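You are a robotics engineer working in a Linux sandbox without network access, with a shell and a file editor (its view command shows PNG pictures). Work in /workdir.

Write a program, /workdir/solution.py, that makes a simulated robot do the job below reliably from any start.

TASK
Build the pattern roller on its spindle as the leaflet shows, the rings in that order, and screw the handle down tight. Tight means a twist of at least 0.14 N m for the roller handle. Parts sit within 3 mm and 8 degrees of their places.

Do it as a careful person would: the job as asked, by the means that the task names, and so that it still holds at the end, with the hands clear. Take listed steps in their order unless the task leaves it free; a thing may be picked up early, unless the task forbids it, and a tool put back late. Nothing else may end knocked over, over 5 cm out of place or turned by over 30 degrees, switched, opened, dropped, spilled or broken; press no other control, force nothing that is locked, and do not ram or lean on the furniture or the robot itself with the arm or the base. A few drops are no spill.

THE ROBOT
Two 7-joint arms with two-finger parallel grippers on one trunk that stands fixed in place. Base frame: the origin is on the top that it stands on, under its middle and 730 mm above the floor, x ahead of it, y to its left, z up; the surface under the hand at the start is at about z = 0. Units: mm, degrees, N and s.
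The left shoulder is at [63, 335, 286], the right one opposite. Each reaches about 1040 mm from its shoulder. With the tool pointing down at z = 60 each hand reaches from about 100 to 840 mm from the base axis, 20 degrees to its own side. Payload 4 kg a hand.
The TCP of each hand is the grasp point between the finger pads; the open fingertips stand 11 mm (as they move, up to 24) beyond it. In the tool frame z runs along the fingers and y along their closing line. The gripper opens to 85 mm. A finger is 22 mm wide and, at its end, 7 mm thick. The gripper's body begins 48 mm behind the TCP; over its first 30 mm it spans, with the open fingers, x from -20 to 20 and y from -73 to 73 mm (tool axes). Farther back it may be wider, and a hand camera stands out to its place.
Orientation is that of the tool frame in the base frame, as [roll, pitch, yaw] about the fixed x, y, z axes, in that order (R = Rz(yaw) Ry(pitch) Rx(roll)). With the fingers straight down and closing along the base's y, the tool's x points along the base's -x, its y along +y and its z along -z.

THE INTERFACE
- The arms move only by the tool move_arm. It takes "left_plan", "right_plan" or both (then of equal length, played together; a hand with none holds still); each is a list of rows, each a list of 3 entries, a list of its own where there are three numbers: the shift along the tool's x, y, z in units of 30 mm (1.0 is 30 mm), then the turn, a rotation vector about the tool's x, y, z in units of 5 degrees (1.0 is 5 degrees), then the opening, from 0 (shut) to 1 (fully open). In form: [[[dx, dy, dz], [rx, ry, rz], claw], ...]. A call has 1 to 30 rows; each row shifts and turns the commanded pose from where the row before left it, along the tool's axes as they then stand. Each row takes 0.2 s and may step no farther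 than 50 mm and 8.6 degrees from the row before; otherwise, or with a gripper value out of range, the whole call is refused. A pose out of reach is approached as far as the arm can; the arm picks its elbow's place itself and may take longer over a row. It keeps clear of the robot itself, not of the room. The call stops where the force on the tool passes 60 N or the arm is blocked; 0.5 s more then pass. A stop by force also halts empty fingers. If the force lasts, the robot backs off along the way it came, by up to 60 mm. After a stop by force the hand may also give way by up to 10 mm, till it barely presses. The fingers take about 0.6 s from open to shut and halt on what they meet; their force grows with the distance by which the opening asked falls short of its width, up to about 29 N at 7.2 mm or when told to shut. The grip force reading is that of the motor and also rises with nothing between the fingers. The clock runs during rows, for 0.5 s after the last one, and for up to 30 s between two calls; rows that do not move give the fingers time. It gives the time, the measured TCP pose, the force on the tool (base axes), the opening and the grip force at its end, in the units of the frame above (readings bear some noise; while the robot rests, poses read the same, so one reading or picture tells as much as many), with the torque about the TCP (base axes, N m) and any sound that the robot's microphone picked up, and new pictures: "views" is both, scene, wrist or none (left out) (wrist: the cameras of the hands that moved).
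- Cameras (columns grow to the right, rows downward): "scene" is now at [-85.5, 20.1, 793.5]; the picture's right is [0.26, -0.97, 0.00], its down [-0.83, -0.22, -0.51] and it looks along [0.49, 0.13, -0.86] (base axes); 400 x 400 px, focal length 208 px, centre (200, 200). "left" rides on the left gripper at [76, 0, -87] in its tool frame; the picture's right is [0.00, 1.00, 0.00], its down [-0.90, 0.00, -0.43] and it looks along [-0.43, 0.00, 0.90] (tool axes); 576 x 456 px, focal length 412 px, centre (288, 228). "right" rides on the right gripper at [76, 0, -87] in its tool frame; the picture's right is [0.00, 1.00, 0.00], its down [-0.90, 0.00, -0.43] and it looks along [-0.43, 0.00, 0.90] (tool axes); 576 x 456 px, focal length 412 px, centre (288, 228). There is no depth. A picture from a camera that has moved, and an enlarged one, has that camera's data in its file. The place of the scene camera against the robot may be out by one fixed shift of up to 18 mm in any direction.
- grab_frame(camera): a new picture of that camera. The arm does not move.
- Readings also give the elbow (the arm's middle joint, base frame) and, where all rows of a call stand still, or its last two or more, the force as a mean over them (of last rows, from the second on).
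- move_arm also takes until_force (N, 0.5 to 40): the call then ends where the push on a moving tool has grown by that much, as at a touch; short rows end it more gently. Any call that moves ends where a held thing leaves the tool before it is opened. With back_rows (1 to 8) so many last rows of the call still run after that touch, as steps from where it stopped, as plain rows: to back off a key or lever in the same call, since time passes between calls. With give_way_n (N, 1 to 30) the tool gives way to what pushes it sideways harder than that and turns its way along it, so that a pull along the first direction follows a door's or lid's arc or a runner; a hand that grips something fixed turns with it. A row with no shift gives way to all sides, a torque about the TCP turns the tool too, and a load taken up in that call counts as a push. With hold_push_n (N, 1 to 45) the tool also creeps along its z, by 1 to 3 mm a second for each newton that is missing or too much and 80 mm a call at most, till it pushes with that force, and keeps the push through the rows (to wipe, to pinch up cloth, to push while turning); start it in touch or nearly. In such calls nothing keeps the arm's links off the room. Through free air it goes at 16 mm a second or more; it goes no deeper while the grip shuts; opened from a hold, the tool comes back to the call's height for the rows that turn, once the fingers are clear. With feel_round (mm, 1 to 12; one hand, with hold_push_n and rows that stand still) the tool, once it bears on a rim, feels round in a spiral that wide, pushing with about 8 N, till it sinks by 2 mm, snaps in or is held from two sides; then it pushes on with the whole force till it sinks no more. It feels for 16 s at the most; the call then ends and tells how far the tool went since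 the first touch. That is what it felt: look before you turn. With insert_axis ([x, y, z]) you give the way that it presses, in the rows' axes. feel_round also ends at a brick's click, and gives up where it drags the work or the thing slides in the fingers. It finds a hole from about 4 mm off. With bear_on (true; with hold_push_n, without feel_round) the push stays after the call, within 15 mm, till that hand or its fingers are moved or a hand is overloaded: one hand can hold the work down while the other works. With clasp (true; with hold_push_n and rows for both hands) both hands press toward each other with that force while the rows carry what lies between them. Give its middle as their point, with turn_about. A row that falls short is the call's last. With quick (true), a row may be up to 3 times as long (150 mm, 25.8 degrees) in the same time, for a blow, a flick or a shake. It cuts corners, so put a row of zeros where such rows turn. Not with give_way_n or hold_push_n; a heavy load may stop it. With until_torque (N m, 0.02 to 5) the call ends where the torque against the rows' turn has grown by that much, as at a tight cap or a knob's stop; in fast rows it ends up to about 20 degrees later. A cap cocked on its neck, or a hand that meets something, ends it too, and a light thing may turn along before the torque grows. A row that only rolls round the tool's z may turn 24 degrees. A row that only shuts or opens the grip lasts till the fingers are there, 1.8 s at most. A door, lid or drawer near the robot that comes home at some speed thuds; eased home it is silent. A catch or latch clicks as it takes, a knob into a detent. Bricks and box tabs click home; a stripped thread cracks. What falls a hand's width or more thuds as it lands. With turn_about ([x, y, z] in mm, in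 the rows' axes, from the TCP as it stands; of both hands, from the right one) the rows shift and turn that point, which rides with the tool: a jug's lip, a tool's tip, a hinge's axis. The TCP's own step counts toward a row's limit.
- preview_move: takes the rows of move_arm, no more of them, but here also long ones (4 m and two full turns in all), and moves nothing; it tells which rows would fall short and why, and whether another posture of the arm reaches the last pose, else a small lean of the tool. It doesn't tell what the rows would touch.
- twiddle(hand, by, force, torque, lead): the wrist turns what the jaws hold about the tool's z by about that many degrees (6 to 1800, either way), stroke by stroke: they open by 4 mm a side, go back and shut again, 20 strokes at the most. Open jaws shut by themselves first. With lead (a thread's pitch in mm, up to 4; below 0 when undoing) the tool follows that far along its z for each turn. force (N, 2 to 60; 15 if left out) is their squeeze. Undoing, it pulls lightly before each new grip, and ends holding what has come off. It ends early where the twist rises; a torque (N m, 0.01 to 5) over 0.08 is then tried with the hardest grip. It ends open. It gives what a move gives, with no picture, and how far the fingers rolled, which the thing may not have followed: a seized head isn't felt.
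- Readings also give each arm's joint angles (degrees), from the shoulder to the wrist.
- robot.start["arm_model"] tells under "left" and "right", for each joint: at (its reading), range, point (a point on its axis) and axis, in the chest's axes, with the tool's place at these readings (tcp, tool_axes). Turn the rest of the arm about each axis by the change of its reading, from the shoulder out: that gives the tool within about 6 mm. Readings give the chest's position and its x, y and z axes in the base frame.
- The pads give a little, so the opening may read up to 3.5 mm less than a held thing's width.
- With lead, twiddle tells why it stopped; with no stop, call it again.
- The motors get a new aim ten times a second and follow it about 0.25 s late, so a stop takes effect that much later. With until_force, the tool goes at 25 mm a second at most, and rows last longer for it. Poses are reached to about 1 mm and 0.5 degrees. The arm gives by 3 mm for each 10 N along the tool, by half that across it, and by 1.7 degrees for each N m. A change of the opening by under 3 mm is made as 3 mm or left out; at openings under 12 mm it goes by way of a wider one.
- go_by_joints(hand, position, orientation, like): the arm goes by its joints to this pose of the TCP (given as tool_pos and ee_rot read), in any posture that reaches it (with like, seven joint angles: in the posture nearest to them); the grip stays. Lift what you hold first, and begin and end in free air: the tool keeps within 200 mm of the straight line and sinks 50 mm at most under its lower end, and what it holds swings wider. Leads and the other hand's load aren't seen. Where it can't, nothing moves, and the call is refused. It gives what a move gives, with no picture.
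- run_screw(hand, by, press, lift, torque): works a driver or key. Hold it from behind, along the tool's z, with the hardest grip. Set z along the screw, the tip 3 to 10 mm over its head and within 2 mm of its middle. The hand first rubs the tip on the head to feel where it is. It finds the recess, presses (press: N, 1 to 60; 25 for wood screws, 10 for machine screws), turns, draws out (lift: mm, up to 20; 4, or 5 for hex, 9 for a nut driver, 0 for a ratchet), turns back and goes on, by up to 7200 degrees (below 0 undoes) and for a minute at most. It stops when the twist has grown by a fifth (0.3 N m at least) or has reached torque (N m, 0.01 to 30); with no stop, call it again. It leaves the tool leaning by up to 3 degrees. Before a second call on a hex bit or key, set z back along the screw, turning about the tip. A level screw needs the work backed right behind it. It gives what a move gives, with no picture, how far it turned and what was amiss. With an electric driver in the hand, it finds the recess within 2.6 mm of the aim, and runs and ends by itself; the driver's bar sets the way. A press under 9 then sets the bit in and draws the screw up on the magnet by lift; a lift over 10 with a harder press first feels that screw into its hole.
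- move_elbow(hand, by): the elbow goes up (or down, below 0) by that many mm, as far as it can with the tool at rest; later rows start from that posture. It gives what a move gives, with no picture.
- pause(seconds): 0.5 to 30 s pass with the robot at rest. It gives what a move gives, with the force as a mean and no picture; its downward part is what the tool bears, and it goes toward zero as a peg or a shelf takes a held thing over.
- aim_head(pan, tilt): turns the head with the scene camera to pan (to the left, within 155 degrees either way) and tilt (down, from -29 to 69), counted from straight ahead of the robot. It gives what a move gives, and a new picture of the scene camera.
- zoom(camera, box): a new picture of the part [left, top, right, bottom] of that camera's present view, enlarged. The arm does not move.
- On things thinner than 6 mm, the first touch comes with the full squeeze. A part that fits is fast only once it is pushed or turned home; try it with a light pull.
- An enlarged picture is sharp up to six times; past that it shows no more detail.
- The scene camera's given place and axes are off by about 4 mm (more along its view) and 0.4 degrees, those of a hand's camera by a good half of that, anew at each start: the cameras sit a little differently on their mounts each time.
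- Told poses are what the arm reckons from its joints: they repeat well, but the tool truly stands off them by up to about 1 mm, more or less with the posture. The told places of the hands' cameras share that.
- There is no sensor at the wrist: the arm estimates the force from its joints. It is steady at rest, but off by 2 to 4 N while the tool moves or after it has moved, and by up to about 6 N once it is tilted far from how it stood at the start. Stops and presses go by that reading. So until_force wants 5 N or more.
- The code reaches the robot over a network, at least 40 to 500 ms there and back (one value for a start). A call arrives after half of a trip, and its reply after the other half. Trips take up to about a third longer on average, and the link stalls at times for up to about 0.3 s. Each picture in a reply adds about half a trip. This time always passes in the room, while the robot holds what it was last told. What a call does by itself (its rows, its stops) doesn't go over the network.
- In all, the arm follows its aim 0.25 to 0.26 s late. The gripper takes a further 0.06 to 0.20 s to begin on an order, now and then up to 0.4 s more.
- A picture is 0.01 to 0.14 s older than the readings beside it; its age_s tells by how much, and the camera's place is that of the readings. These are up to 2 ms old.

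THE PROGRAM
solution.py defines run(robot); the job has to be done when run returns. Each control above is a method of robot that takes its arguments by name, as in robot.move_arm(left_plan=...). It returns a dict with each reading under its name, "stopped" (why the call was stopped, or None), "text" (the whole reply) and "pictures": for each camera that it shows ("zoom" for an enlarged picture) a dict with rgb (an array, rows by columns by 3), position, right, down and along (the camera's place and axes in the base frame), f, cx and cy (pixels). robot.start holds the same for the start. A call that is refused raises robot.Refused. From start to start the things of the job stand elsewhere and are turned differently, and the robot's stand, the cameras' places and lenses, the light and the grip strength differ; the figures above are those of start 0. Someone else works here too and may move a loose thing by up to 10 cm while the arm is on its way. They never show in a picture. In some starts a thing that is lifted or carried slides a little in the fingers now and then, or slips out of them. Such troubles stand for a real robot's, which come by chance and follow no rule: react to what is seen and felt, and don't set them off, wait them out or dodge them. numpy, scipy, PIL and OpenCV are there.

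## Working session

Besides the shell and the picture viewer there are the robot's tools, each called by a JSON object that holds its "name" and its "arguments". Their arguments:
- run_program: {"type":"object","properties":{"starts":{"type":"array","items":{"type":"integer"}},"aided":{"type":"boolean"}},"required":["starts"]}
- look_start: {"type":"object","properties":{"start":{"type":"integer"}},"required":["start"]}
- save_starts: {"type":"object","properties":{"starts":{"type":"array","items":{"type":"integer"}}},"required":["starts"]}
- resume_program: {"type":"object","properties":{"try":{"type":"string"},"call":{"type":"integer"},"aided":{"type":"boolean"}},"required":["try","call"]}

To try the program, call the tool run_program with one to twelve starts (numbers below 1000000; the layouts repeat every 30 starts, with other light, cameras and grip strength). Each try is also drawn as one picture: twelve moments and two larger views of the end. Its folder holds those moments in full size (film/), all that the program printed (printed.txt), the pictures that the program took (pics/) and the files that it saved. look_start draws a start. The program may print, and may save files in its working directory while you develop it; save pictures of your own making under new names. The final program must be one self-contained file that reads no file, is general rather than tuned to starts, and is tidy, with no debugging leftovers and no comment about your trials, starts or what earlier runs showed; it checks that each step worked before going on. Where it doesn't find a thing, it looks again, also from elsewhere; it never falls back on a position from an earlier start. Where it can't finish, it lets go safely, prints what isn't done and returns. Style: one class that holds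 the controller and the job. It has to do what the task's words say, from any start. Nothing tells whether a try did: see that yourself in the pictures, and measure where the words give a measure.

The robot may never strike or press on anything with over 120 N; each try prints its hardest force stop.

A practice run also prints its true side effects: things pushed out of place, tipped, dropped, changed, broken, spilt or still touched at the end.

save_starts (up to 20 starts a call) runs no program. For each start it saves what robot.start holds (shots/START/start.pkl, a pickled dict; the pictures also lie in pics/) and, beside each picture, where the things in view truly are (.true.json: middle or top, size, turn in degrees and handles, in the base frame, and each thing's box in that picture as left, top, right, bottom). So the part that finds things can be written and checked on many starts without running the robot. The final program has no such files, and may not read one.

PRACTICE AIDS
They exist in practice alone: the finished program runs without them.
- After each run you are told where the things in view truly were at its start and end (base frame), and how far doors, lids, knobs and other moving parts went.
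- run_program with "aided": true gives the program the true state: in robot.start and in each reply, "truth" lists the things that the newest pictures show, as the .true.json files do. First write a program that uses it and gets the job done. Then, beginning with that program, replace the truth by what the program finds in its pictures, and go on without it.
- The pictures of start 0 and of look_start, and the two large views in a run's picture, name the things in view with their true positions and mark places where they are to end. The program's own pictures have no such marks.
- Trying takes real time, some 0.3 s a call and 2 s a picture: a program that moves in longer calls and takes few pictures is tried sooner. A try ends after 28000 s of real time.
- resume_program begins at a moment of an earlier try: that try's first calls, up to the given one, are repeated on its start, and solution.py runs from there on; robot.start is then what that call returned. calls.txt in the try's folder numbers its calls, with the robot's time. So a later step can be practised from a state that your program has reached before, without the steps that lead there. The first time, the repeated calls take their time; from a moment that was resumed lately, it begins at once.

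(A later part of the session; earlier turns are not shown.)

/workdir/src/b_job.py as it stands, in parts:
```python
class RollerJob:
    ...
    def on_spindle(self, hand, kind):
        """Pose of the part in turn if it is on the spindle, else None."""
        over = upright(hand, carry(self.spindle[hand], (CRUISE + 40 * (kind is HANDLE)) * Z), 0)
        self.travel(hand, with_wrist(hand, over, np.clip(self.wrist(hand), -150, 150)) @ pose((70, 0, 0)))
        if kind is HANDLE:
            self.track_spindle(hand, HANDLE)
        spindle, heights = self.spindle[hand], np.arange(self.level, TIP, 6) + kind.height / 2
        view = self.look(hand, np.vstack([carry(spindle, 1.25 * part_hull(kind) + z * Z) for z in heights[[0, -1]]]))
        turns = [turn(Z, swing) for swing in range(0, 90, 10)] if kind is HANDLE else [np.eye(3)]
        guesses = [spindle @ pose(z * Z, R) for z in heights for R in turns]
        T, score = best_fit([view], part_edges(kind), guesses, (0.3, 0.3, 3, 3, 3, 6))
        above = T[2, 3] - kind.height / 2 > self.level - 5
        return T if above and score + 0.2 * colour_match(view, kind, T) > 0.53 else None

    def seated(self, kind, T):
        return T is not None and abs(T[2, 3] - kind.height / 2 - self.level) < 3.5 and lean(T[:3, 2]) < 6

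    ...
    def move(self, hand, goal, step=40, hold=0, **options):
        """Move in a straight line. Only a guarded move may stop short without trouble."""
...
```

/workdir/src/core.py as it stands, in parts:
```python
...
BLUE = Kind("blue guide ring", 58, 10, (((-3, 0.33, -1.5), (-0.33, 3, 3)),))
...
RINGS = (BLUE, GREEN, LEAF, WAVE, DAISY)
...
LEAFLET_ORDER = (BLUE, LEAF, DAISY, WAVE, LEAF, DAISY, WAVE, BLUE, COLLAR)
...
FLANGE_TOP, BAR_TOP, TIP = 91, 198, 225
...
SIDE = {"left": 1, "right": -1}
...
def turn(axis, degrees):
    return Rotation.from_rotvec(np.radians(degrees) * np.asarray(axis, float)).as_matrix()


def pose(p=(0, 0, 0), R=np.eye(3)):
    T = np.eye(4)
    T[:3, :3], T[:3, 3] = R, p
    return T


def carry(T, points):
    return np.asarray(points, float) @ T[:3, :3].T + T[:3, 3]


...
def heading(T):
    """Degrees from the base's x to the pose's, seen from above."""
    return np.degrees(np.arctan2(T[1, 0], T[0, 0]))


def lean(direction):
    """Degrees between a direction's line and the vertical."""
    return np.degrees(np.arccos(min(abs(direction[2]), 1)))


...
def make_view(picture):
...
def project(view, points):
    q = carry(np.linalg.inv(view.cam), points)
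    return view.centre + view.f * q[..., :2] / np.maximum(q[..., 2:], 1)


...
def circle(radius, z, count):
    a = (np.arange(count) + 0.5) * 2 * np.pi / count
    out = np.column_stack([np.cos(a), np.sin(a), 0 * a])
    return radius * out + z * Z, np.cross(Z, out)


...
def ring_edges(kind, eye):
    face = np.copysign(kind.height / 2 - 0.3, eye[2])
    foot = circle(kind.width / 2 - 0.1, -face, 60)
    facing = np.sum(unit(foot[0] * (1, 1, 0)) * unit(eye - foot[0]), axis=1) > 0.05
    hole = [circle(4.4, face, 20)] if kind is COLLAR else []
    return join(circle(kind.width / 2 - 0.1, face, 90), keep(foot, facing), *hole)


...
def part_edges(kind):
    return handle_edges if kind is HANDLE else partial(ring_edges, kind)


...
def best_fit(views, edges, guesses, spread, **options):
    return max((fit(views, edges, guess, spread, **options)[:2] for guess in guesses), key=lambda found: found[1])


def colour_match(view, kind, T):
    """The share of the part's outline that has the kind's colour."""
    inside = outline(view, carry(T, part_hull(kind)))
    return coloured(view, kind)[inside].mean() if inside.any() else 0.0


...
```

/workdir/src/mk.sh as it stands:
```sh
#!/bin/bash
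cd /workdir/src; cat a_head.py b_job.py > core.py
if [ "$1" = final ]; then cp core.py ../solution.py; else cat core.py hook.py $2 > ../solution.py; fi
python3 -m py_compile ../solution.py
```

```bash
cd /workdir && sed -n 370,701p src/b_job.py
```

```text
            way += [pose(rise * Z) @ way[-1] for rise in (60, 120, CRUISE - way[-1][2, 3])]
            hands = [hand for hand in SIDE if all(self.can_reach(hand, way[i]) for i in (0, 2, -1))]
            room = min(self.room(self.active, step, gap, clutter)[1] for step in way) if hands else 0
            for hand in hands if room > 1.5 else ():
                total = (cost + max(0, 7 - room) ** 2 / 4 + 2 * (hand not in self.out)
                         + abs(posture(hand, goal)[6] - self.wrist(hand)) / 300)
                best = min(best, (total, (hand, goal, width, gap)), key=lambda entry: entry[0])
        return best[1]

    def plan_threading(self, hand):
        """The tool pose that holds the part on the spindle's axis, as low as the hand can take it."""
        held = self.held[hand]
        kind, back = held.kind, np.linalg.inv(held.pose)
        part = self.spindle[hand] @ pose(R=DOWN if held.pose[2, 2] > 0 else np.eye(3))
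        seat = THREAD_START - 3 if kind is HANDLE else self.level + 0.5
        options = []
        for swing in range(0, 360, 90 if kind in RINGS else 10):
            def tool(foot):
                return pose((foot + kind.height / 2) * Z) @ part @ pose(R=turn(Z, swing)) @ back

            wrist = posture(hand, tool(seat))[6]
            if all(reachable(hand, tool(foot)) for foot in (max(seat, 160), TIP + 60)):
                wanted = (-100 * SIDE[hand],) if kind is HANDLE else (0, self.wrist(hand))
                options.append((sum(abs(wrist - angle) for angle in wanted), tool(0)))
        if not options:
            raise RuntimeError("the arm cannot hold it over the spindle")
        goal, foot = min(options, key=lambda option: option[0])[1], TIP
        while foot > seat:
            if self.room(hand, pose((foot - 1) * Z) @ goal, held.width)[1] <= (1 if foot < seat + 9 else 3):
                break
            foot = max(foot - 1, seat)
        if foot > max(seat + 8, BAR_TOP - 8):
            raise RuntimeError("the hand has no room at the spindle")
        return goal, foot

    # ------------------------------------------------------------ handling

    def pick(self, kind):
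        """Find a loose part of this kind and take it; gives the hand that holds it."""
        for lookout in (None, *LOOKOUTS):
            for view in self.overview(lookout).values() if lookout else ():
                self.draw(view)
            for _ in range(4):
                blobs = find_blobs(self.plans[kind], kind)
                if not blobs:
                    break
                costs = [np.linalg.norm(b.spot - self.board[:2, 3]) + 500 * max(0.7 - b.fill, 0) for b in blobs]
                T = self.inspect(kind, blobs[np.argmin(costs)].spot)
                if T is not None:
                    return self.grasp(kind, T)
        raise RuntimeError("it is nowhere in sight")

    def grasp(self, kind, T):
        """Grip the part at T and lift it; gives the hand that holds it."""
        hand, goal, width, gap = self.plan_grasp(kind, T)
        ready = goal @ pose(-70 * Z)
        self.opening[hand] = gap / 85
        self.travel(hand, at_height(ready, max(CRUISE, ready[2, 3])))
        self.move(hand, ready, hold=1)
        view = self.look_at(hand, kind, T, 10)
        found, score, _ = fit([view], part_edges(kind), T, (3, 3, 0.3, 1, 1, 1), axes=np.eye(3))
        if score < 0.4 or np.linalg.norm(found[:3, 3] - T[:3, 3]) > 4:
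            raise RuntimeError("it has been moved")
        goal = pose(found[:3, 3] - T[:3, 3]) @ goal
        self.move(hand, goal @ pose(-32 * Z))
        self.guarded(hand, goal)
        self.begun = True
        self.take(hand, kind, width, found)
        if np.linalg.norm(T[:2, 3] - self.spindle[hand][:2, 3]) > 15:
            lifted = pose(14 * Z) @ goal
            if self.room(hand, lifted, width)[1] > 2:
                self.move(hand, lifted)
            self.move(hand, ready)
        self.rise(hand)
        self.holding(hand)
        return hand

    def take(self, hand, kind, width, T):
        """Close the hand on the part at T."""
        self.grip(hand, width - SQUEEZE)
        part = np.linalg.inv(self.tool(hand)) @ T
        part[1, 3] = 0
        tilt = np.degrees(np.arccos(min(1, abs(part[2, 2]) if kind is not HANDLE else abs(part[2, :2]).max())))
        self.held[hand] = SimpleNamespace(kind=kind, width=width, pose=part, tilt=tilt)
        self.holding(hand)

    def holding(self, hand):
        """What the hand holds; it is trouble if the jaws say otherwise."""
        held, gap = self.held[hand], self.gap(hand)
        if gap < held.width - SQUEEZE + 2.5:
            del self.held[hand]
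            raise RuntimeError("it is not in the fingers")
        if not -4.5 < gap - held.width < 2:
            raise RuntimeError("it sits askew in the fingers")
        return held

    def release(self, hand, gap):
        self.grip(hand, min(gap, 85))
        self.held.pop(hand, None)

    def set_down(self, hand):
        """Lay the held part flat on a free spot of the board."""
        held = self.held[hand]
        spots = carry(self.board, list(product(range(-100, 101, 10), range(-180, 181, 10), [BOARD[2]])))
        clutter = self.clutter()
        room = np.minimum(post_distance(spots, [(*self.board[:2, 3], 70, TIP), *clutter]), 70)
        part = held.pose[:3, :3]
        flat = part[:, 2] if held.kind is not HANDLE else part[:, np.argmax(abs(part[2, :2]))]
        tilt = np.clip(np.degrees(np.arctan2(flat[0] * np.sign(flat[2]), abs(flat[2]))), -35, 35)
        for spot, yaw in product(spots[np.argsort(-room)[:150]], range(0, 360, 45)):
            goal = pose(spot, turn(Z, yaw) @ DOWN @ turn(Y, -tilt))
            low = np.vstack([carry(goal @ held.pose, part_hull(held.kind)), carry(goal, hand_surface(held.width))])
            goal = pose((BOARD[2] + 0.5 - low[:, 2].min()) * Z) @ goal
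            if (reachable(hand, goal) and self.can_reach(hand, at_height(goal, CRUISE))
                    and self.room(hand, goal, min(held.width + 14, 85), clutter)[1] > 12):
                break
        else:
            raise RuntimeError("there is no free spot to lay it on")
        self.travel(hand, at_height(goal, CRUISE + 15))
        self.move(hand, pose(25 * Z) @ goal)
        self.let_go(hand, goal[2, 3])
        self.draw(self.look(hand))

    def let_go(self, hand, z):
        """Lower the hand till it touches or is at this height, open it and lift it."""
        self.lower(hand, self.aim[hand][2, 3] - z)
        self.release(hand, self.held[hand].width + 14)
        self.rise(hand)

    def free(self, hand):
        """Get a hand empty and up after a failed step, and see what lies under it."""
        self.follow(hand, [self.aim[hand]] * 3)
        if list(self.held) == [hand] and self.gap(hand) > 85 * self.opening[hand] + 2.5:
            self.rise(hand)
            self.set_down(hand)
            return
        self.release(hand, self.gap(hand) + SQUEEZE + 8)
        if self.aim[hand][2, 3] < HANDOVER[2] + 40:
            self.move(hand, self.aim[hand] @ pose(-70 * Z))
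        self.rise(hand)
        if self.spindle:
            self.draw(self.look(hand))

    def thread(self, hand):
        """Bring the held part over the spindle and down onto it. Rings are let go; the handle is kept."""
        held = self.held[hand]
        shoulder = BAR_TOP if held.kind in RINGS else TIP
        for attempt in range(4):
            goal, _ = self.plan_threading(hand)
            beyond = carry(held.pose, part_hull(held.kind))[:, 2].max()
            self.travel(hand, pose(carry(self.spindle[hand], TIP * Z), goal[:3, :3]) @ pose((-34, 0, -beyond - 55)))
            self.in_hand(hand)
            self.track_spindle(hand)
            goal, foot = self.plan_threading(hand)
            self.travel(hand, pose((TIP + 30) * Z) @ goal)
            self.holding(hand)
            self.align(hand, pose((TIP + 4) * Z) @ goal)
            if shoulder == BAR_TOP and not self.lower(hand, TIP - BAR_TOP + 1):
                self.align(hand, pose((BAR_TOP + 3) * Z) @ goal)
            self.lower(hand, self.tool(hand)[2, 3] - goal[2, 3] - foot)
            if attempt >= 2 and self.tool(hand)[2, 3] - goal[2, 3] > shoulder - 3:
                self.follow(hand, [self.aim[hand]] * 3, hold_push_n=6, feel_round=4,
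                            insert_axis=(-self.aim[hand][2, :3]).tolist())
            self.holding(hand)
            if self.tool(hand)[2, 3] - goal[2, 3] < shoulder - 5:
                if held.kind is not HANDLE:
                    self.release(hand, held.width + 10)
                return
            self.move(hand, pose((TIP + 35) * Z) @ goal)
        raise RuntimeError("it does not go onto the spindle")

    def hand_over(self, giver):
        """Pass the handle to the other hand, which takes it lengthwise by its blind end."""
        taker = OTHER[giver]
        grip = pose(HANDOVER, turn(X, -45 * SIDE[taker]) @ turn(Z, -90 * SIDE[taker]) @ DOWN)
        for flip in (0, 180):
            part = self.held[giver].pose
            shown = pose(HANDOVER, turn(X, -45 * SIDE[giver]) @ turn(Z, 90 * SIDE[giver]) @ DOWN
                         @ turn(Z, flip) @ part[:3, :3].round())
            self.travel(giver, shown @ np.linalg.inv(part), alone=False)
            self.opening[taker] = 45 / 85
            self.travel(taker, grip @ pose(-140 * Z), alone=False)
            T = self.in_hand(giver)
            T = self.tool(giver) @ T
            if not shows_hole(self.look_at(taker, HANDLE, T, 6), T):
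                break
        else:
            raise RuntimeError("its blind end cannot be told from the other")
        along = T[:3, 2] * np.sign(T[:3, 2] @ grip[:3, 2])
        across = unit(np.cross(along, grip[:3, 0]))
        grip = pose(T[:3, 3], np.column_stack([np.cross(across, along), across, along]))
        jaws = (self.tool(giver)[:3, 3] - T[:3, 3]) @ along
        if HANDLE.height / 2 + jaws < 25:
            raise RuntimeError("too little of it stands out for the other hand")
        goal = grip @ pose((jaws - 14 - fingertip(HANDLE.width)) * Z)
        self.move(taker, goal @ pose(-30 * Z))
        self.guarded(taker, goal)
        self.take(taker, HANDLE, HANDLE.width, T)
        self.release(giver, 50)
        self.move(giver, self.aim[giver] @ pose(-90 * Z))
        self.park(giver)
        return taker

    def twist(self, hand, angle, **options):
        """Turn the tool clockwise about the spindle; gives the reason if it stopped short."""
        axis = pose(self.aim[hand][:3, 3] - self.tool(hand)[:3, 3]) @ self.spindle[hand]
        start = np.linalg.inv(axis) @ self.aim[hand]
        angles = np.linspace(0, angle, int(angle / 8.4) + 2)[1:]
        return self.follow(hand, [axis @ pose(R=turn(Z, -a)) @ start for a in angles], **options)

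    def torque(self, hand):
        return self.readings[hand + "_wrist_torque"][2]

    # ------------------------------------------------------------ moving

    def note(self, reply):
        self.readings.update(reply)
        return reply

    def tool(self, hand):
        turned = Rotation.from_euler("xyz", self.readings[hand + "_ee_rot"], degrees=True)
        return pose(self.readings[hand + "_tool_pos"], turned.as_matrix())

    def joints(self, hand):
        return np.array(self.readings[hand + "_joint angles"], float)

    def wrist(self, hand):
        return self.joints(hand)[6]

    def gap(self, hand):
        return self.readings[hand + "_finger_gap"]

    def follow(self, hand, path, **options):
        """Lead the tool through these poses, one a row; gives the reason if it stopped short."""
        steps = [offset(a, b) for a, b in zip([self.aim[hand], *path], path)]
        rows = [[(step[:3] / 30).round(6).tolist(), (np.degrees(step[3:]) / 5).round(6).tolist(), self.opening[hand]]
                for step in steps]
        for first in range(0, len(rows), 30):
            reply = self.note(self.robot.move_arm(**{hand + "_plan": rows[first:first + 30]}, **options))
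            stopped = reply["stopped"] or ("out of reach" in reply["text"] and "out of reach")
            self.aim[hand] = self.tool(hand) if stopped or "hold_push_n" in options else path[first:first + 30][-1]
            if stopped:
                return stopped
        return None

    def move(self, hand, goal, step=40, hold=0, **options):
        """Move in a straight line. Only a guarded move may stop short without trouble."""
        start = self.aim[hand]
        change = offset(start, goal)
        count = int(max(np.linalg.norm(change[:3]) / step, np.degrees(np.linalg.norm(change[3:])) / 8)) + 1
        path = [nudge(start, change * i / count) for i in range(1, count + 1)]
        stopped = self.follow(hand, path + [goal] * hold, **options)
        if stopped and not options:
            raise RuntimeError(f"the {hand} arm stopped: {stopped}")
        return stopped

    def guarded(self, hand, goal):
        """Move slowly to a pose at which the hand should touch nothing."""
        if self.move(hand, goal, step=5, until_force=9) and np.linalg.norm(offset(self.tool(hand), goal)[:3]) > 3:
            raise RuntimeError("the fingers met something on the way")

    def lower(self, hand, by):
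        return self.move(hand, pose(-by * Z) @ self.aim[hand], step=4, until_force=7)

    def align(self, hand, goal):
        """Move to a pose nearby, and trim till the arm's own reading agrees with it."""
        self.move(hand, pose(goal[:3, 3] - self.tool(hand)[:3, 3]) @ pose(self.aim[hand][:3, 3], goal[:3, :3]), hold=1)
        for _ in range(4):
            miss = goal[:3, 3] - self.tool(hand)[:3, 3]
            if np.linalg.norm(miss[:2]) < 0.3:
                break
            self.move(hand, pose(0.8 * miss) @ self.aim[hand], hold=1)

    def roll(self, hand, degrees, hold=0):
        path = [self.aim[hand] @ pose(R=turn(Z, a)) for a in np.linspace(0, degrees, int(abs(degrees) / 23) + 2)[1:]]
        self.follow(hand, path + path[-1:] * hold)

    def grip(self, hand, gap):
        self.opening[hand] = gap / 85
        self.follow(hand, [self.aim[hand]] * 2)

    def rise(self, hand):
        """Go straight up till the hand and what it holds are clear of everything."""
        if self.aim[hand][2, 3] < CRUISE - 1:
            self.move(hand, at_height(self.aim[hand], CRUISE))

    def travel(self, hand, goal, alone=True):
        """Go through free air to a pose, elbow up; as a rule the other hand makes way first."""
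        if alone and OTHER[hand] in self.out:
            self.park(OTHER[hand])
        self.out.add(hand)
        if self.joints(hand)[5] < 0:
            self.turn_wrist_over(hand)
        if np.linalg.norm(goal[:2, 3] - self.aim[hand][:2, 3]) > 75:
            self.rise(hand)
        joints = posture(hand, goal)
        roll = np.clip(joints[6], -165, 165) - self.wrist(hand)
        if abs(roll) > 20 or abs(self.gap(hand) - 85 * self.opening[hand]) > 4 and hand not in self.held:
            self.roll(hand, SIDE[hand] * roll)
        self.go_by_joints(hand, goal, joints)

    def turn_wrist_over(self, hand):
        """Bring a wrist that is bent backward into its usual posture, in small steps with the hand stretched out."""
        self.rise(hand)
        start, end = self.joints(hand), posture(hand, upright(hand, (300, 100 * SIDE[hand], 420), 180))
        way = np.array([start, start, end, end])
        way[1:3, 5], way[:, 6] = 15, start[6]
        for a, b in zip(way, way[1:]):
            for joints in np.linspace(a, b, int(abs(b - a).max() / 30) + 2)[1:]:
                self.go_by_joints(hand, tool_pose(hand, joints), joints)

    def go_by_joints(self, hand, goal, joints):
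        """Go to a pose, in the posture nearest to these joint angles."""
        angles = Rotation.from_matrix(goal[:3, :3]).as_euler("xyz", degrees=True)
        try:
            stopped = self.note(self.robot.go_by_joints(hand=hand, position=goal[:3, 3].tolist(),
                                                        orientation=angles.tolist(), like=joints.tolist()))["stopped"]
        except self.robot.Refused:
            self.refused[hand].append(goal[:3, 3])
            raise
        self.aim[hand] = self.tool(hand) if stopped else goal
        if stopped:
            raise RuntimeError(f"the {hand} arm stopped: {stopped}")

    def park(self, hand):
        aside = upright(hand, (200, 620 * SIDE[hand], 420), 0)
        self.travel(hand, with_wrist(hand, aside, np.clip(self.wrist(hand), -150, 150)), alone=False)
        self.out.discard(hand)


def run(robot):
    RollerJob(robot).build()
```

```bash
cd /workdir && ls runs | tail -20 && cat runs/034_start1060/printed.txt && sed -n 40,70p runs/034_start1060/calls.txt | cut -c1-260 && ls runs/034_start1060/pics | head -100 && cat dev/cr.py && cat src/x7.py && cat src/hook.py
```

```text
028_start1053
028_start1054
028_start1055
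029_start1047
030_start1047
031_start1047
032_start1047
033_start1047
034_start1047
034_start1056
034_start1057
034_start1058
034_start1059
034_start1060
034_start1061
034_start1062
034_start1063
034_start1064
034_start1077
034_start1107
blue guide ring: the right arm stopped: stopped in row 2 (right hand): the held thing left the tool; the commanded pose is now the measured one
blue guide ring: the spindle is not where it was
blue guide ring: the spindle is not where it was
blue guide ring: the spindle is not where it was
blue guide ring: the spindle is not where it was
blue guide ring: the spindle is not where it was
blue guide ring: the spindle is not where it was
Not done: blue guide ring, leaf pattern ring, daisy pattern ring, wave pattern ring, leaf pattern ring, daisy pattern ring, wave pattern ring, blue guide ring, brass collar, setting the handle on, tightening the handle, seeing the handle seated
40 96.4 s go_by_joints
41 98.5 s move_arm
42 98.7 s zoom
43 99.7 s move_arm
44 101.8 s move_arm
45 103.3 s move_arm
46 104.2 s move_arm
47 105.5 s move_arm
48 107.4 s move_arm
49 111.0 s go_by_joints
50 111.2 s zoom
51 112.0 s zoom
52 113.2 s move_arm
53 114.6 s go_by_joints
54 115.9 s move_arm
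55 117.2 s move_arm
56 118.8 s move_arm
57 119.9 s move_arm
58 120.1 s grab_frame
59 122.0 s go_by_joints
60 122.2 s zoom
61 125.4 s move_arm
62 129.7 s go_by_joints
63 129.9 s grab_frame
64 130.3 s zoom
65 132.5 s move_arm
66 132.7 s zoom
67 139.4 s go_by_joints
68 143.2 s go_by_joints
69 143.4 s grab_frame
70 143.9 s zoom
000_left.json
000_left.png
000_right.json
000_right.png
000_scene.json
000_scene.png
004_left.json
004_left.png
005_right.json
005_right.png
011_zoom.json
011_zoom.png
015_zoom.json
015_zoom.png
019_zoom.json
019_zoom.png
023_zoom.json
023_zoom.png
030_zoom.json
030_zoom.png
034_zoom.json
034_zoom.png
038_zoom.json
038_zoom.png
042_zoom.json
042_zoom.png
047_right.json
047_right.png
048_zoom.json
048_zoom.png
051_zoom.json
051_zoom.png
056_zoom.json
056_zoom.png
066_zoom.json
066_zoom.png
067_zoom.json
067_zoom.png
076_right.json
076_right.png
078_zoom.json
078_zoom.png
082_right.json
082_right.png
083_zoom.json
083_zoom.png
085_zoom.json
085_zoom.png
089_left.json
089_left.png
090_zoom.json
090_zoom.png
092_zoom.json
092_zoom.png
097_zoom.json
097_zoom.png
107_zoom.json
107_zoom.png
108_zoom.json
108_zoom.png
118_left.json
118_left.png
124_left.json
124_left.png
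125_right.json
125_right.png
129_zoom.json
129_zoom.png
133_left.json
133_left.png
134_zoom.json
134_zoom.png
136_zoom.json
136_zoom.png
140_zoom.json
140_zoom.png
150_zoom.json
150_zoom.png
151_zoom.json
151_zoom.png
162_left.json
162_left.png
167_left.json
167_left.png
168_right.json
168_right.png
171_zoom.json
171_zoom.png
175_left.json
175_left.png
176_zoom.json
176_zoom.png
178_zoom.json
178_zoom.png
182_zoom.json
182_zoom.png
192_zoom.json
192_zoom.png
193_zoom.json
193_zoom.png
import sys,glob,json,cv2,numpy as np
sys.path.insert(0,'/workdir/src')
from core import *
run=sys.argv[1]; x,y=map(float,sys.argv[2:4])
sp=pose((x,y,0))
calls={int(l.split()[0]):l.split()[1] for l in open(run+'/calls.txt') if l.split()[0].isdigit()}
for f in sorted(glob.glob(run+'/pics/*zoom*.png')):
    j=json.load(open(f[:-4]+'.json')); j['rgb']=cv2.imread(f)[:,:,::-1]
    v=make_view(j)
    u=project(v,carry(sp,[205*Z]))[0]
    if not np.all(abs(u-v.size/2)<v.size/4): continue
    if np.linalg.norm(v.cam[:2,3]-sp[:2,3])>200: continue
    best=None
    for n in range(11):
        st=(*LEAFLET_ORDER,HANDLE)[:n]
        T,s=best_fit([v],partial(stack_edges,st),[sp@pose((a,b,0)) for a,b in product((-4,0,4),repeat=2)],(2,2,.02,.02,.02,1.5),reach=2.5)
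        if best is None or s>best[1]: best=T,s,n
    n=int(f.split('/')[-1][:3])
    if best[1]>.4: print(n,calls.get(n),'stack',best[2],'%.2f'%best[1],(best[0][:2,3]-sp[:2,3]).round(1),'cam',(v.cam[:3,3]-sp[:3,3]).round())

def run(robot):
    J = RollerJob.__new__(RollerJob); _J[0] = J
    J.robot = robot; J.readings = dict(robot.start); J.aim = {h: J.tool(h) for h in SIDE}
    h = 'right'; J.opening = {'left': 1, 'right': 34 / 85}
    J.out = {h}; J.held = {h: SimpleNamespace(width=46)}; J.refused = {h: []}
    def st(tag): print(tag, J.readings['time_s'], D(J.tool(h))[:3].round(), 'j', J.joints(h).round(), 'gap', J.gap(h))
    sw = J.go_by_joints
    def go(hand, goal, joints):
        try: sw(hand, goal, joints); st('  ' + str(joints.round()))
        except robot.Refused: print('  REFUSED', joints.round())
    J.go_by_joints = go
    st('start')
    here = J.aim[h]
    J.travel(h, pose((293, 50, 320), here[:3, :3])); st('there')
    J.travel(h, pose((250, -100, 320), here[:3, :3])); st('back')
    J.let_go(h, 0); st('let go')


# ---- dev hook
import pickle as _pk, time as _tm, warnings as _w; _w.simplefilter('ignore', UserWarning)
np.set_printoptions(precision=2, suppress=True, linewidth=220)
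_log = open('log.txt', 'w'); _J = [None]; _N = [0]
def L(*a): print('%6.1f' % _J[0].readings['time_s'], *a, file=_log, flush=True)
def D(T): return None if T is None else np.r_[T[:3, 3], Rotation.from_matrix(T[:3, :3]).as_euler('xyz', degrees=True)].round(2)
_mv = make_view
def make_view(p):
    v = _mv(p); _N[0] += 1; v.n = _N[0]; v.pic = p; return v
def _dump(tag, views, edges, T, **kw):
    for v in views:
        img = v.pic['rgb'][:, :, ::-1].copy()
        for u in project(v, carry(T, edges(carry(np.linalg.inv(T), v.cam[:3, 3]))[0])):
            cv2.circle(img, tuple(np.round(np.clip(u, -999, 999) * 16).astype(int)), 18, (255, 0, 255), -1, cv2.LINE_AA, 4)
        cv2.putText(img, '%d %s' % (v.n, tag), (5, 22), 0, .7, (0, 255, 255), 2)
        cv2.imwrite('v%03d.jpg' % v.n, img)
        _pk.dump(dict(pic={k: (cv2.imencode('.png', x)[1] if k == 'rgb' else x) for k, x in v.pic.items()}, cam=v.cam, wood=getattr(v, 'wood', None), T=T, tag=tag,
                      tool={h: _J[0].tool(h) for h in SIDE}, truth=_J[0].readings.get('truth'), **kw), open('v%03d.pkl' % v.n, 'wb'))
import sys as _sys
_bf, _fit = best_fit, fit
def _tru(T):
    tr = _J[0].readings.get('truth') or []
    if not tr: return ''
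    t = min(tr, key=lambda t: np.linalg.norm(T[:3, 3] - t['centre']))
    return 'truth %s d=%s tilt %s yaw %s' % (t['name'][:6], T[:3, 3] - t['centre'], t['tilt'], t['yaw']) if np.linalg.norm(T[:3, 3] - t['centre']) < 20 else ''
def best_fit(views, edges, guesses, spread, **o):
    T, s = _bf(views, edges, guesses, spread, **o); tag = _sys._getframe(1).f_code.co_name
    if tag == '<genexpr>': return T, s
    L('  fit', tag, [v.n for v in views], '%.2f' % s, D(T)[:3], 'lean %.1f' % lean(T[:3, 2]), _tru(T)); _dump(tag + ' %.2f' % s, views, edges, T); return T, s
def fit(views, edges, guess, spread, **o):
    r = _fit(views, edges, guess, spread, **o); tag = _sys._getframe(1).f_code.co_name
    if tag != '<genexpr>':
        L('  fit', tag, [v.n for v in views], '%.2f' % r[1], D(r[0]), 'shift', r[0][:3, 3] - guess[:3, 3], '' if r[2] is None else np.r_[r[2][:3], np.degrees(r[2][3:])]); _dump(tag + ' %.2f' % r[1], views, edges, r[0])
    return r
_cm = colour_match
def colour_match(v, k, T):
    r = _cm(v, k, T); L('  colour %.2f' % r); return r
def _wrap(name, show):
    f = getattr(RollerJob, name)
    def g(self, *a, **k):
        _J[0] = self
        try: r = f(self, *a, **k)
        except Exception as e:
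            if not hasattr(e, 'logged'): e.logged = 1; L('!!', name, repr(e), *[D(x) if getattr(x, 'shape', 0) == (4, 4) else x if isinstance(x, str) else '' for x in a])
            raise
        s = show(self, r, *a, **k)
        if s: L(name, *s)
        return r
    setattr(RollerJob, name, g)
def _st(s, h): return ['err', (s.tool(h)[:3, 3] - s.aim[h][:3, 3]), 'z %.1f' % s.tool(h)[2, 3], 'F', s.readings[h + '_force'], 'gap', s.readings[h + '_finger_gap']]
_wrap('build', lambda s, r: ['end'])
_wrap('survey', lambda s, r: [D(s.board), D(s.leaflet)])
_wrap('add_ring', lambda s, r, k: ['==== done', k.name])
_wrap('plan_grasp', lambda s, r, k, T: [k.name, r[0], D(r[1]), r[2], r[3], 'part in tool', D(np.linalg.inv(r[1]) @ T), 'room', np.array(s.room(r[0], r[1], r[3], s.clutter()))])
_wrap('in_hand', lambda s, r, h: [D(r)])
_wrap('plan_threading', lambda s, r, h: [D(r[0]), r[1]] if _sys._getframe(2).f_locals.get('beyond') else None)
_wrap('align', lambda s, r, h, g: ['miss', s.tool(h)[:3, 3] - g[:3, 3], np.degrees(offset(g, s.tool(h))[3:]), s.readings[h + '_force']])
_wrap('lower', lambda s, r, h, by: ['%.1f' % by, bool(r), D(s.tool(h))[:3], *_st(s, h)])
_wrap('guarded', lambda s, r, h, g: _st(s, h))
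_wrap('twist', lambda s, r, h, e, **k: [s.wrist(h), 'tq', s.torque(h), bool(r), 'yaw %.1f' % heading(s.tool(h)), *_st(s, h)])
_wrap('grip', lambda s, r, h, g: [g, 'tq', s.torque(h), *_st(s, h)])
_wrap('roll', lambda s, r, h, d, hold=0: ['tq', s.torque(h), 'yaw %.1f' % heading(s.tool(h))] if hold == 2 else None)
_wrap('set_down', lambda s, r, h: [D(s.tool(h))])
_wrap('travel', lambda s, r, h, g, **k: ['OFF', h, D(g), D(s.tool(h)), s.readings['stopped']] if np.linalg.norm(offset(g, s.tool(h)) * (1, 1, 1, 100, 100, 100)) > 3 else None)
_wrap('note', lambda s, r, rep: [{k: v[:90] for k, v in rep.items() if k in ('heard', 'stopped') and v}] if rep.get('heard') or rep.get('stopped') else None)
_wrap('inspect', lambda s, r, k, b: [s.active, k.name, b, None if r is None else (D(r), 'lean %.1f' % lean(r[:3, 2]), _tru(r))])
_wrap('draw', lambda s, r, v: _dump('draw', [v], lambda e: circle(1, 0, 3), s.board))
_wrap('free', lambda s, r, h: [h])
for _n in ('move', 'thread', 'grasp', 'pick', 'holding', 'tighten', 'hand_over', 'calibrate'): _wrap(_n, lambda *a, **k: None)
_wrap('pull_tight', lambda s, r, h, idle: [r, 'idle', idle])
_C = [0]; _A = [0]; _SKIP = [0]
_note = RollerJob.note
def _n2(self, r): _C[0] += 1; return _note(self, r)
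RollerJob.note = _n2
_att = RollerJob.attempt
def _a2(self, name, step, *a, **k):
    _J[0] = self; _A[0] += 1
    if _A[0] <= _SKIP[0]: return True
    L('#### step', _A[0] - 1, name, 'call', _C[0])
    d = {k: v for k, v in self.__dict__.items() if k != 'robot'}
    d['readings'] = {k: v for k, v in d['readings'].items() if k != 'pictures'}
    d['stack'] = [KINDS.index(k) for k in d['stack']]; d['plans'] = [np.packbits(d['plans'][k]) for k in KINDS]; d['held'] = {}
    d['lens'] = {h: SimpleNamespace(**{k: v for k, v in vars(l).items() if k not in ('tone', 'pic')}) for h, l in d['lens'].items()}
    _pk.dump((d, _C[0]), open('state%02d.pkl' % (_A[0] - 1), 'wb'))
    return _att(self, name, step, *a, **k)
RollerJob.attempt = _a2
def resume(robot, runname, step):
    d, _C[0] = _pk.load(open('/workdir/runs/%s/state%02d.pkl' % (runname, step), 'rb'))
    J = RollerJob.__new__(RollerJob); J.__dict__.update(d); J.robot = robot; _J[0] = J
    J.stack = [KINDS[i] for i in J.stack]; J.plans = {k: np.unpackbits(p)[:GRID[..., 0].size].reshape(GRID.shape[:2]) > 0 for k, p in zip(KINDS, J.plans)}
    _SKIP[0] = step; return J
```

View /workdir/runs/034_start1060/pics/078_zoom.png

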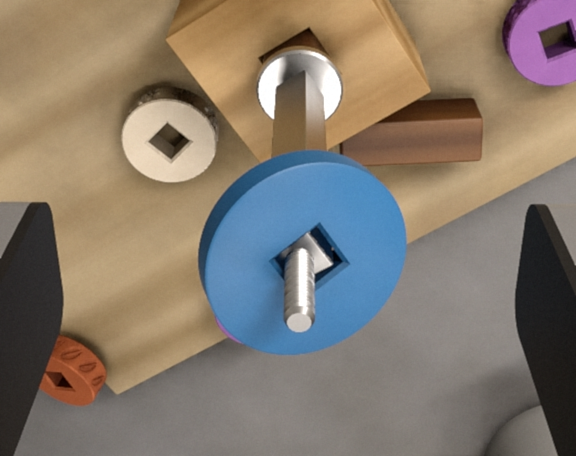

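```bash
cd /workdir && cat > dev/os1.py <<'E'
import sys,glob,json,cv2,numpy as np,time
sys.path.insert(0,'/workdir/src')
from core import *
np.set_printoptions(precision=2, suppress=True, linewidth=200)
def load(f):
    j=json.load(open(f[:-4]+'.json')); j['rgb']=cv2.imread(f)[:,:,::-1]; return make_view(j), j['rgb']
run='/workdir/runs/034_start1060'
v0,_=load(run+'/pics/067_zoom.png')
sp=max((best_fit([v0],partial(stack_edges,()),[pose((343+a,-25+b,0),turn(Z,y)) for a,b in product((-4,0,4),repeat=2)],(2,2,1,.02,.02,5),reach=2.5) for y in range(0,90,10)),key=lambda f:f[1])
print(sp[0][:3,3],heading(sp[0]),sp[1]); sp=sp[0]
v,rgb=load(run+'/pics/078_zoom.png')
kind=BLUE
heights=np.arange(91,TIP,6)+5
t=time.time()
T,s=best_fit([v],part_edges(kind),[sp@pose(z*Z) for z in heights],(0.3,0.3,3,3,3,6)); print('flat',T[:3,3]-sp[:3,3],lean(T[:3,2]),s,time.time()-t)
for tilt in (10,20,30):
  for spread in ((0.3,0.3,3,3,3,6),(2,2,3,10,10,6)):
    t=time.time()
    g=[sp@pose(z*Z,turn(Z,a)@turn(Y,tilt)) for z in (BAR_TOP+5,) for a in range(0,360,45)]
    T,s=best_fit([v],part_edges(kind),g,spread); print(tilt,spread,T[:3,3]-sp[:3,3],'lean %.1f'%lean(T[:3,2]),T[:3,2],'%.2f'%s,'%.1fs'%(time.time()-t))
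img=cv2.resize(rgb[:,:,::-1],None,fx=2,fy=2)
for u in project(v,carry(T,ring_edges(kind,carry(np.linalg.inv(T),v.cam[:3,3]))[0])): cv2.circle(img,tuple((u*2+.5).round().astype(int)),2,(255,0,255),-1)
cv2.imwrite('/workdir/dev/os1.png',img)
E
cd src && cat a_head.py b_job.py > core.py && cd .. && python3 dev/os1.py
```

```text
[343.74 -23.29   2.09] -0.278942149305028 0.4591582818098544
flat [ -0.26  -0.26 193.69] 6.132984604544604 0.3293639489694559 0.14774131774902344
10 (0.3, 0.3, 3, 3, 3, 6) [ -0.06  -1.12 196.97] lean 19.4 [-0.05 -0.33  0.94] 0.68 0.1s
10 (2, 2, 3, 10, 10, 6) [  0.42  -1.5  197.65] lean 20.0 [-0.06 -0.34  0.94] 0.71 0.1s
20 (0.3, 0.3, 3, 3, 3, 6) [ -0.18  -1.07 196.72] lean 19.9 [-0.05 -0.34  0.94] 0.70 0.1s
20 (2, 2, 3, 10, 10, 6) [  0.4   -1.49 197.61] lean 20.0 [-0.06 -0.34  0.94] 0.72 0.1s
30 (0.3, 0.3, 3, 3, 3, 6) [ -0.32  -0.99 196.48] lean 20.3 [-0.05 -0.34  0.94] 0.69 0.1s
30 (2, 2, 3, 10, 10, 6) [  0.37  -1.47 197.57] lean 20.1 [-0.06 -0.34  0.94] 0.72 0.0s
```

```bash
cd /workdir && ls runs/034_start1064 runs/034_start1061
```

```text
runs/034_start1061:
calls.txt
film
film.png
pics
printed.txt
solution.py

runs/034_start1064:
calls.txt
film
film.png
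pics
printed.txt
solution.py
```

```bash
cd /workdir && cat src/x3.py && cat dev/rv.py && ls -d runs/02[134]* | tr '\n' ' ' && ls runs/023_start92 | head -20 | tr '\n' ' ' && df -h /workdir | tail -1
```

```text
# ---- fault injection (dev)
_rng = [None]; _DONE = set(); _ARM = [None]
_thread, _align, _inh, _ho = RollerJob.thread, RollerJob.align, RollerJob.in_hand, RollerJob.hand_over
def _slip(self, hand):
    w = self.held[hand].width; self.grip(hand, w + 10); self.follow(hand, [self.aim[hand]] * 4); self.grip(hand, w - SQUEEZE)
def _draw(self, key, p, modes):
    if _rng[0] is None: _rng[0] = np.random.default_rng(int(abs(np.sum(self.robot.start['left_tool_pos'])) * 10))
    first = key not in _DONE; _DONE.add(key)
    m = _rng[0].choice(modes) if first and _rng[0].random() < p else None
    if m: L('$$$$ inject', key, m); print('inject', key, m)
    return m
def thread(self, hand):
    k = self.held[hand].kind
    _ARM[0] = _draw(self, len(self.stack), .3 if k in RINGS else .5, ['lift', 'side', 'over', 'rot', 'rot'] if k in RINGS else ['side', 'over'])
    if _ARM[0] == 'lift': _ARM[0] = None; _slip(self, hand)
    return _thread(self, hand)
def in_hand(self, hand):
    r = _inh(self, hand)
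    if _ARM[0] == 'side': _ARM[0] = None; _slip(self, hand)
    return r
def align(self, hand, goal):
    if _ARM[0] == 'over':
        _ARM[0] = None; self.move(hand, pose((*_rng[0].uniform(-5, 5, 2), -10)) @ self.aim[hand]); _slip(self, hand)
    r = _align(self, hand, goal)
    if _ARM[0] == 'rot':
        _ARM[0] = None; self.twist(hand, 40 * SIDE[hand] * -np.sign(self.wrist(hand))); self.lower(hand, 22); self.release(hand, self.held[hand].width + 10); raise RuntimeError('injected')
    return r
def hand_over(self, giver):
    _ARM[0] = _draw(self, 'ho', .4, ['side']); return _ho(self, giver)
RollerJob.thread, RollerJob.align, RollerJob.in_hand, RollerJob.hand_over = thread, align, in_hand, hand_over
import sys,glob,pickle,re; sys.path.insert(0,'/workdir/src')
import core; from core import *
np.set_printoptions(precision=2,suppress=True,linewidth=200)
def load(run,n):
    d=pickle.load(open(f'/workdir/runs/{run}/v{n:03d}.pkl','rb')); p=dict(d['pic']); p['rgb']=cv2.imdecode(p['rgb'],1)
    v=make_view(p); v.cam=d['cam']; v.wood=d['wood']; v.d=d; v.rgb=p['rgb']; v.name=f'{run[4:]}:{n}'; return v
def entries(pat,rx):
    for f in sorted(glob.glob(f'/workdir/runs/{pat}/log.txt')):
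        for l in open(f):
            m=re.search(r'fit (\w+) \[([\d, ]+)\]',l)
            if m and re.search(rx,l): yield f.split('/')[-2],m[1],[int(x) for x in m[2].split(',')],l
def truth(v,name,near=None):
    c=[t for t in v.d['truth'] or [] if name in t['name']]
    return min(c,key=lambda t:0 if near is None else np.linalg.norm(near-t['centre'])) if c else None
def draw(v,edges,T,txt=''):
    img=v.rgb[:,:,::-1].copy()
    for u in project(v,carry(T,edges(carry(np.linalg.inv(T),v.cam[:3,3]))[0])): cv2.circle(img,tuple(np.round(np.clip(u,-999,999)*16).astype(int)),18,(255,0,255),-1,cv2.LINE_AA,4)
    cv2.putText(img,v.name+' '+txt,(5,22),0,.7,(0,255,255),2); return img
def sheet(ims,cols=3,w=460):
    ims=[cv2.resize(i,(w,int(w*456/576)),interpolation=cv2.INTER_AREA) for i in ims]
    while len(ims)%cols: ims.append(0*ims[0])
    cv2.imwrite('/workdir/pics/tmp.png',np.vstack([np.hstack(ims[i:i+cols]) for i in range(0,len(ims),cols)]))
runs/021_start62 runs/021_start67 runs/021_start70 runs/021_start71 runs/021_start72 runs/021_start73 runs/021_start74 runs/021_start80 runs/021_start81 runs/021_start82 runs/021_start83 runs/021_start84 runs/023_start100 runs/023_start105 runs/023_start106 runs/023_start107 runs/023_start90 runs/023_start91 runs/023_start92 runs/023_start93 runs/023_start95 runs/023_start96 runs/023_start98 runs/023_start99 runs/024_start102 runs/024_start108 runs/024_start109 runs/024_start114 runs/024_start115 runs/024_start116 runs/024_start117 runs/024_start118 runs/024_start119 runs/024_start137 runs/024_start94 runs/024_start97 calls.txt film film.png log.txt pics printed.txt solution.py state00.pkl state01.pkl state02.pkl state03.pkl state04.pkl state05.pkl state06.pkl state07.pkl state08.pkl state09.pkl state10.pkl state11.pkl state12.pkl /dev/vda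        252G  6.1G   76G   8% /
```

```bash
cd /workdir && python3 - <<'E'
p='src/b_job.py'; s=open(p).read()
old=s[s.index("        guesses = [spindle @ pose(z * Z, R) for z in heights for R in turns]"):s.index("    def seated(")]
new='''        straight = [spindle @ pose(z * Z, R) for z in heights for R in turns]
        cocked = [spindle @ pose(z * Z, turn(Z, swing) @ turn(Y, dip)) for z in (BAR_TOP, BAR_TOP + 10)
                  for swing in range(0, 360, 45) for dip in (15, 30) if kind in RINGS]
        for guesses in filter(None, (straight, cocked)):
            T, score = best_fit([view], part_edges(kind), guesses, (0.3, 0.3, 3, 3, 3, 6))
            if T[2, 3] - kind.height / 2 > self.level - 5 and score + 0.2 * colour_match(view, kind, T) > 0.53:
                return T
        return None

'''
s=s.replace(old,new)
old='''        if np.linalg.norm(T[:2, 3] - self.spindle[hand][:2, 3]) > 15:
            lifted = pose(14 * Z) @ goal
'''
new='''        if np.linalg.norm(T[:2, 3] - self.spindle[hand][:2, 3]) < 15:
            # Caught on the spindle, it is set straight so that it comes off without binding.
            straight = Rotation.align_vectors([Z], [found[:3, 2] * np.sign(found[2, 2])])[0].as_matrix()
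            centre = carry(self.spindle[hand], (found[2, 3] + 4) * Z)
            self.move(hand, pose(centre, straight) @ pose(-found[:3, 3]) @ goal)
        else:
            lifted = pose(14 * Z) @ goal
'''
assert old in s
s=s.replace(old,new)
open(p,'w').write(s)
E
src/mk.sh final; cat > dev/os2.py <<'E'
# false positives of the cocked guesses: pretend the NEXT ring is sought in views of a seated part
from rv import *
from multiprocessing import Pool
def job(a):
    run,n,k=a
    v=load(run,n)
    d,_=pickle.load(open(f'/workdir/runs/{run}/state{k+1:02d}.pkl','rb'))
    hand=min(SIDE,key=lambda h:np.linalg.norm(v.d['tool'][h][:3,3]-v.cam[:3,3]))
    sp=d['spindle'][hand]; out=[]
    if np.linalg.norm(v.d['T'][:2,3]-sp[:2,3])>4: return None
    kind=LEAFLET_ORDER[k+1]; level=FLANGE_TOP+sum(q.height for q in LEAFLET_ORDER[:k+1])
    g=[sp@pose(z*Z,turn(Z,s)@turn(Y,dip)) for z in (BAR_TOP,BAR_TOP+10) for s in range(0,360,45) for dip in (15,30)]
    T,s=best_fit([v],part_edges(kind),g,(0.3,0.3,3,3,3,6))
    return run,n,k,T[2,3]-kind.height/2>level-5,s+.2*colour_match(v,kind,T),lean(T[:3,2]),T[2,3]
jobs=[]
for f in sorted(glob.glob('/workdir/runs/02[134]*/log.txt')):
    k=0;last=None
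    for l in open(f):
        m=re.search(r'fit on_spindle \[(\d+)\]',l)
        if m: last=int(m[1])
        if '==== done' in l:
            if k<7: jobs.append((f.split('/')[-2],last,k))
            k+=1
print(len(jobs))
with Pool(4) as p: r=[x for x in p.map(job,jobs) if x]
r=[x for x in r if x[3]]
print(len(r)); [print(x) for x in sorted(r,key=lambda x:-x[4])[:8]]
E
cd dev && time python3 os2.py 2>&1 | tail -14
```

```text
236
236
('024_start108', 26, 1, np.True_, np.float64(0.3656092259681972), np.float64(19.823654601496333), np.float64(202.55463747943247))
('024_start108', 19, 0, np.True_, np.float64(0.35713134360494775), np.float64(31.804663252422703), np.float64(208.59959633957232))
('023_start99', 47, 4, np.True_, np.float64(0.3491322877765205), np.float64(20.455160433139888), np.float64(196.66310477257954))
('023_start106', 47, 4, np.True_, np.float64(0.3221993765315017), np.float64(30.46939075599733), np.float64(200.28162700011296))
('021_start80', 26, 1, np.True_, np.float64(0.3151982786014626), np.float64(32.75545755926255), np.float64(198.4384882676564))
('024_start94', 47, 4, np.True_, np.float64(0.31380163350847157), np.float64(28.888634236464), np.float64(206.69334058874088))
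('021_start82', 26, 1, np.True_, np.float64(0.28977028639749447), np.float64(29.420660372206363), np.float64(196.61281096105992))
('023_start92', 26, 1, np.True_, np.float64(0.2846130641604383), np.float64(30.40570707118166), np.float64(209.03095261174533))
real	0m31.376s
user	1m1.358s
sys	0m0.670s
```

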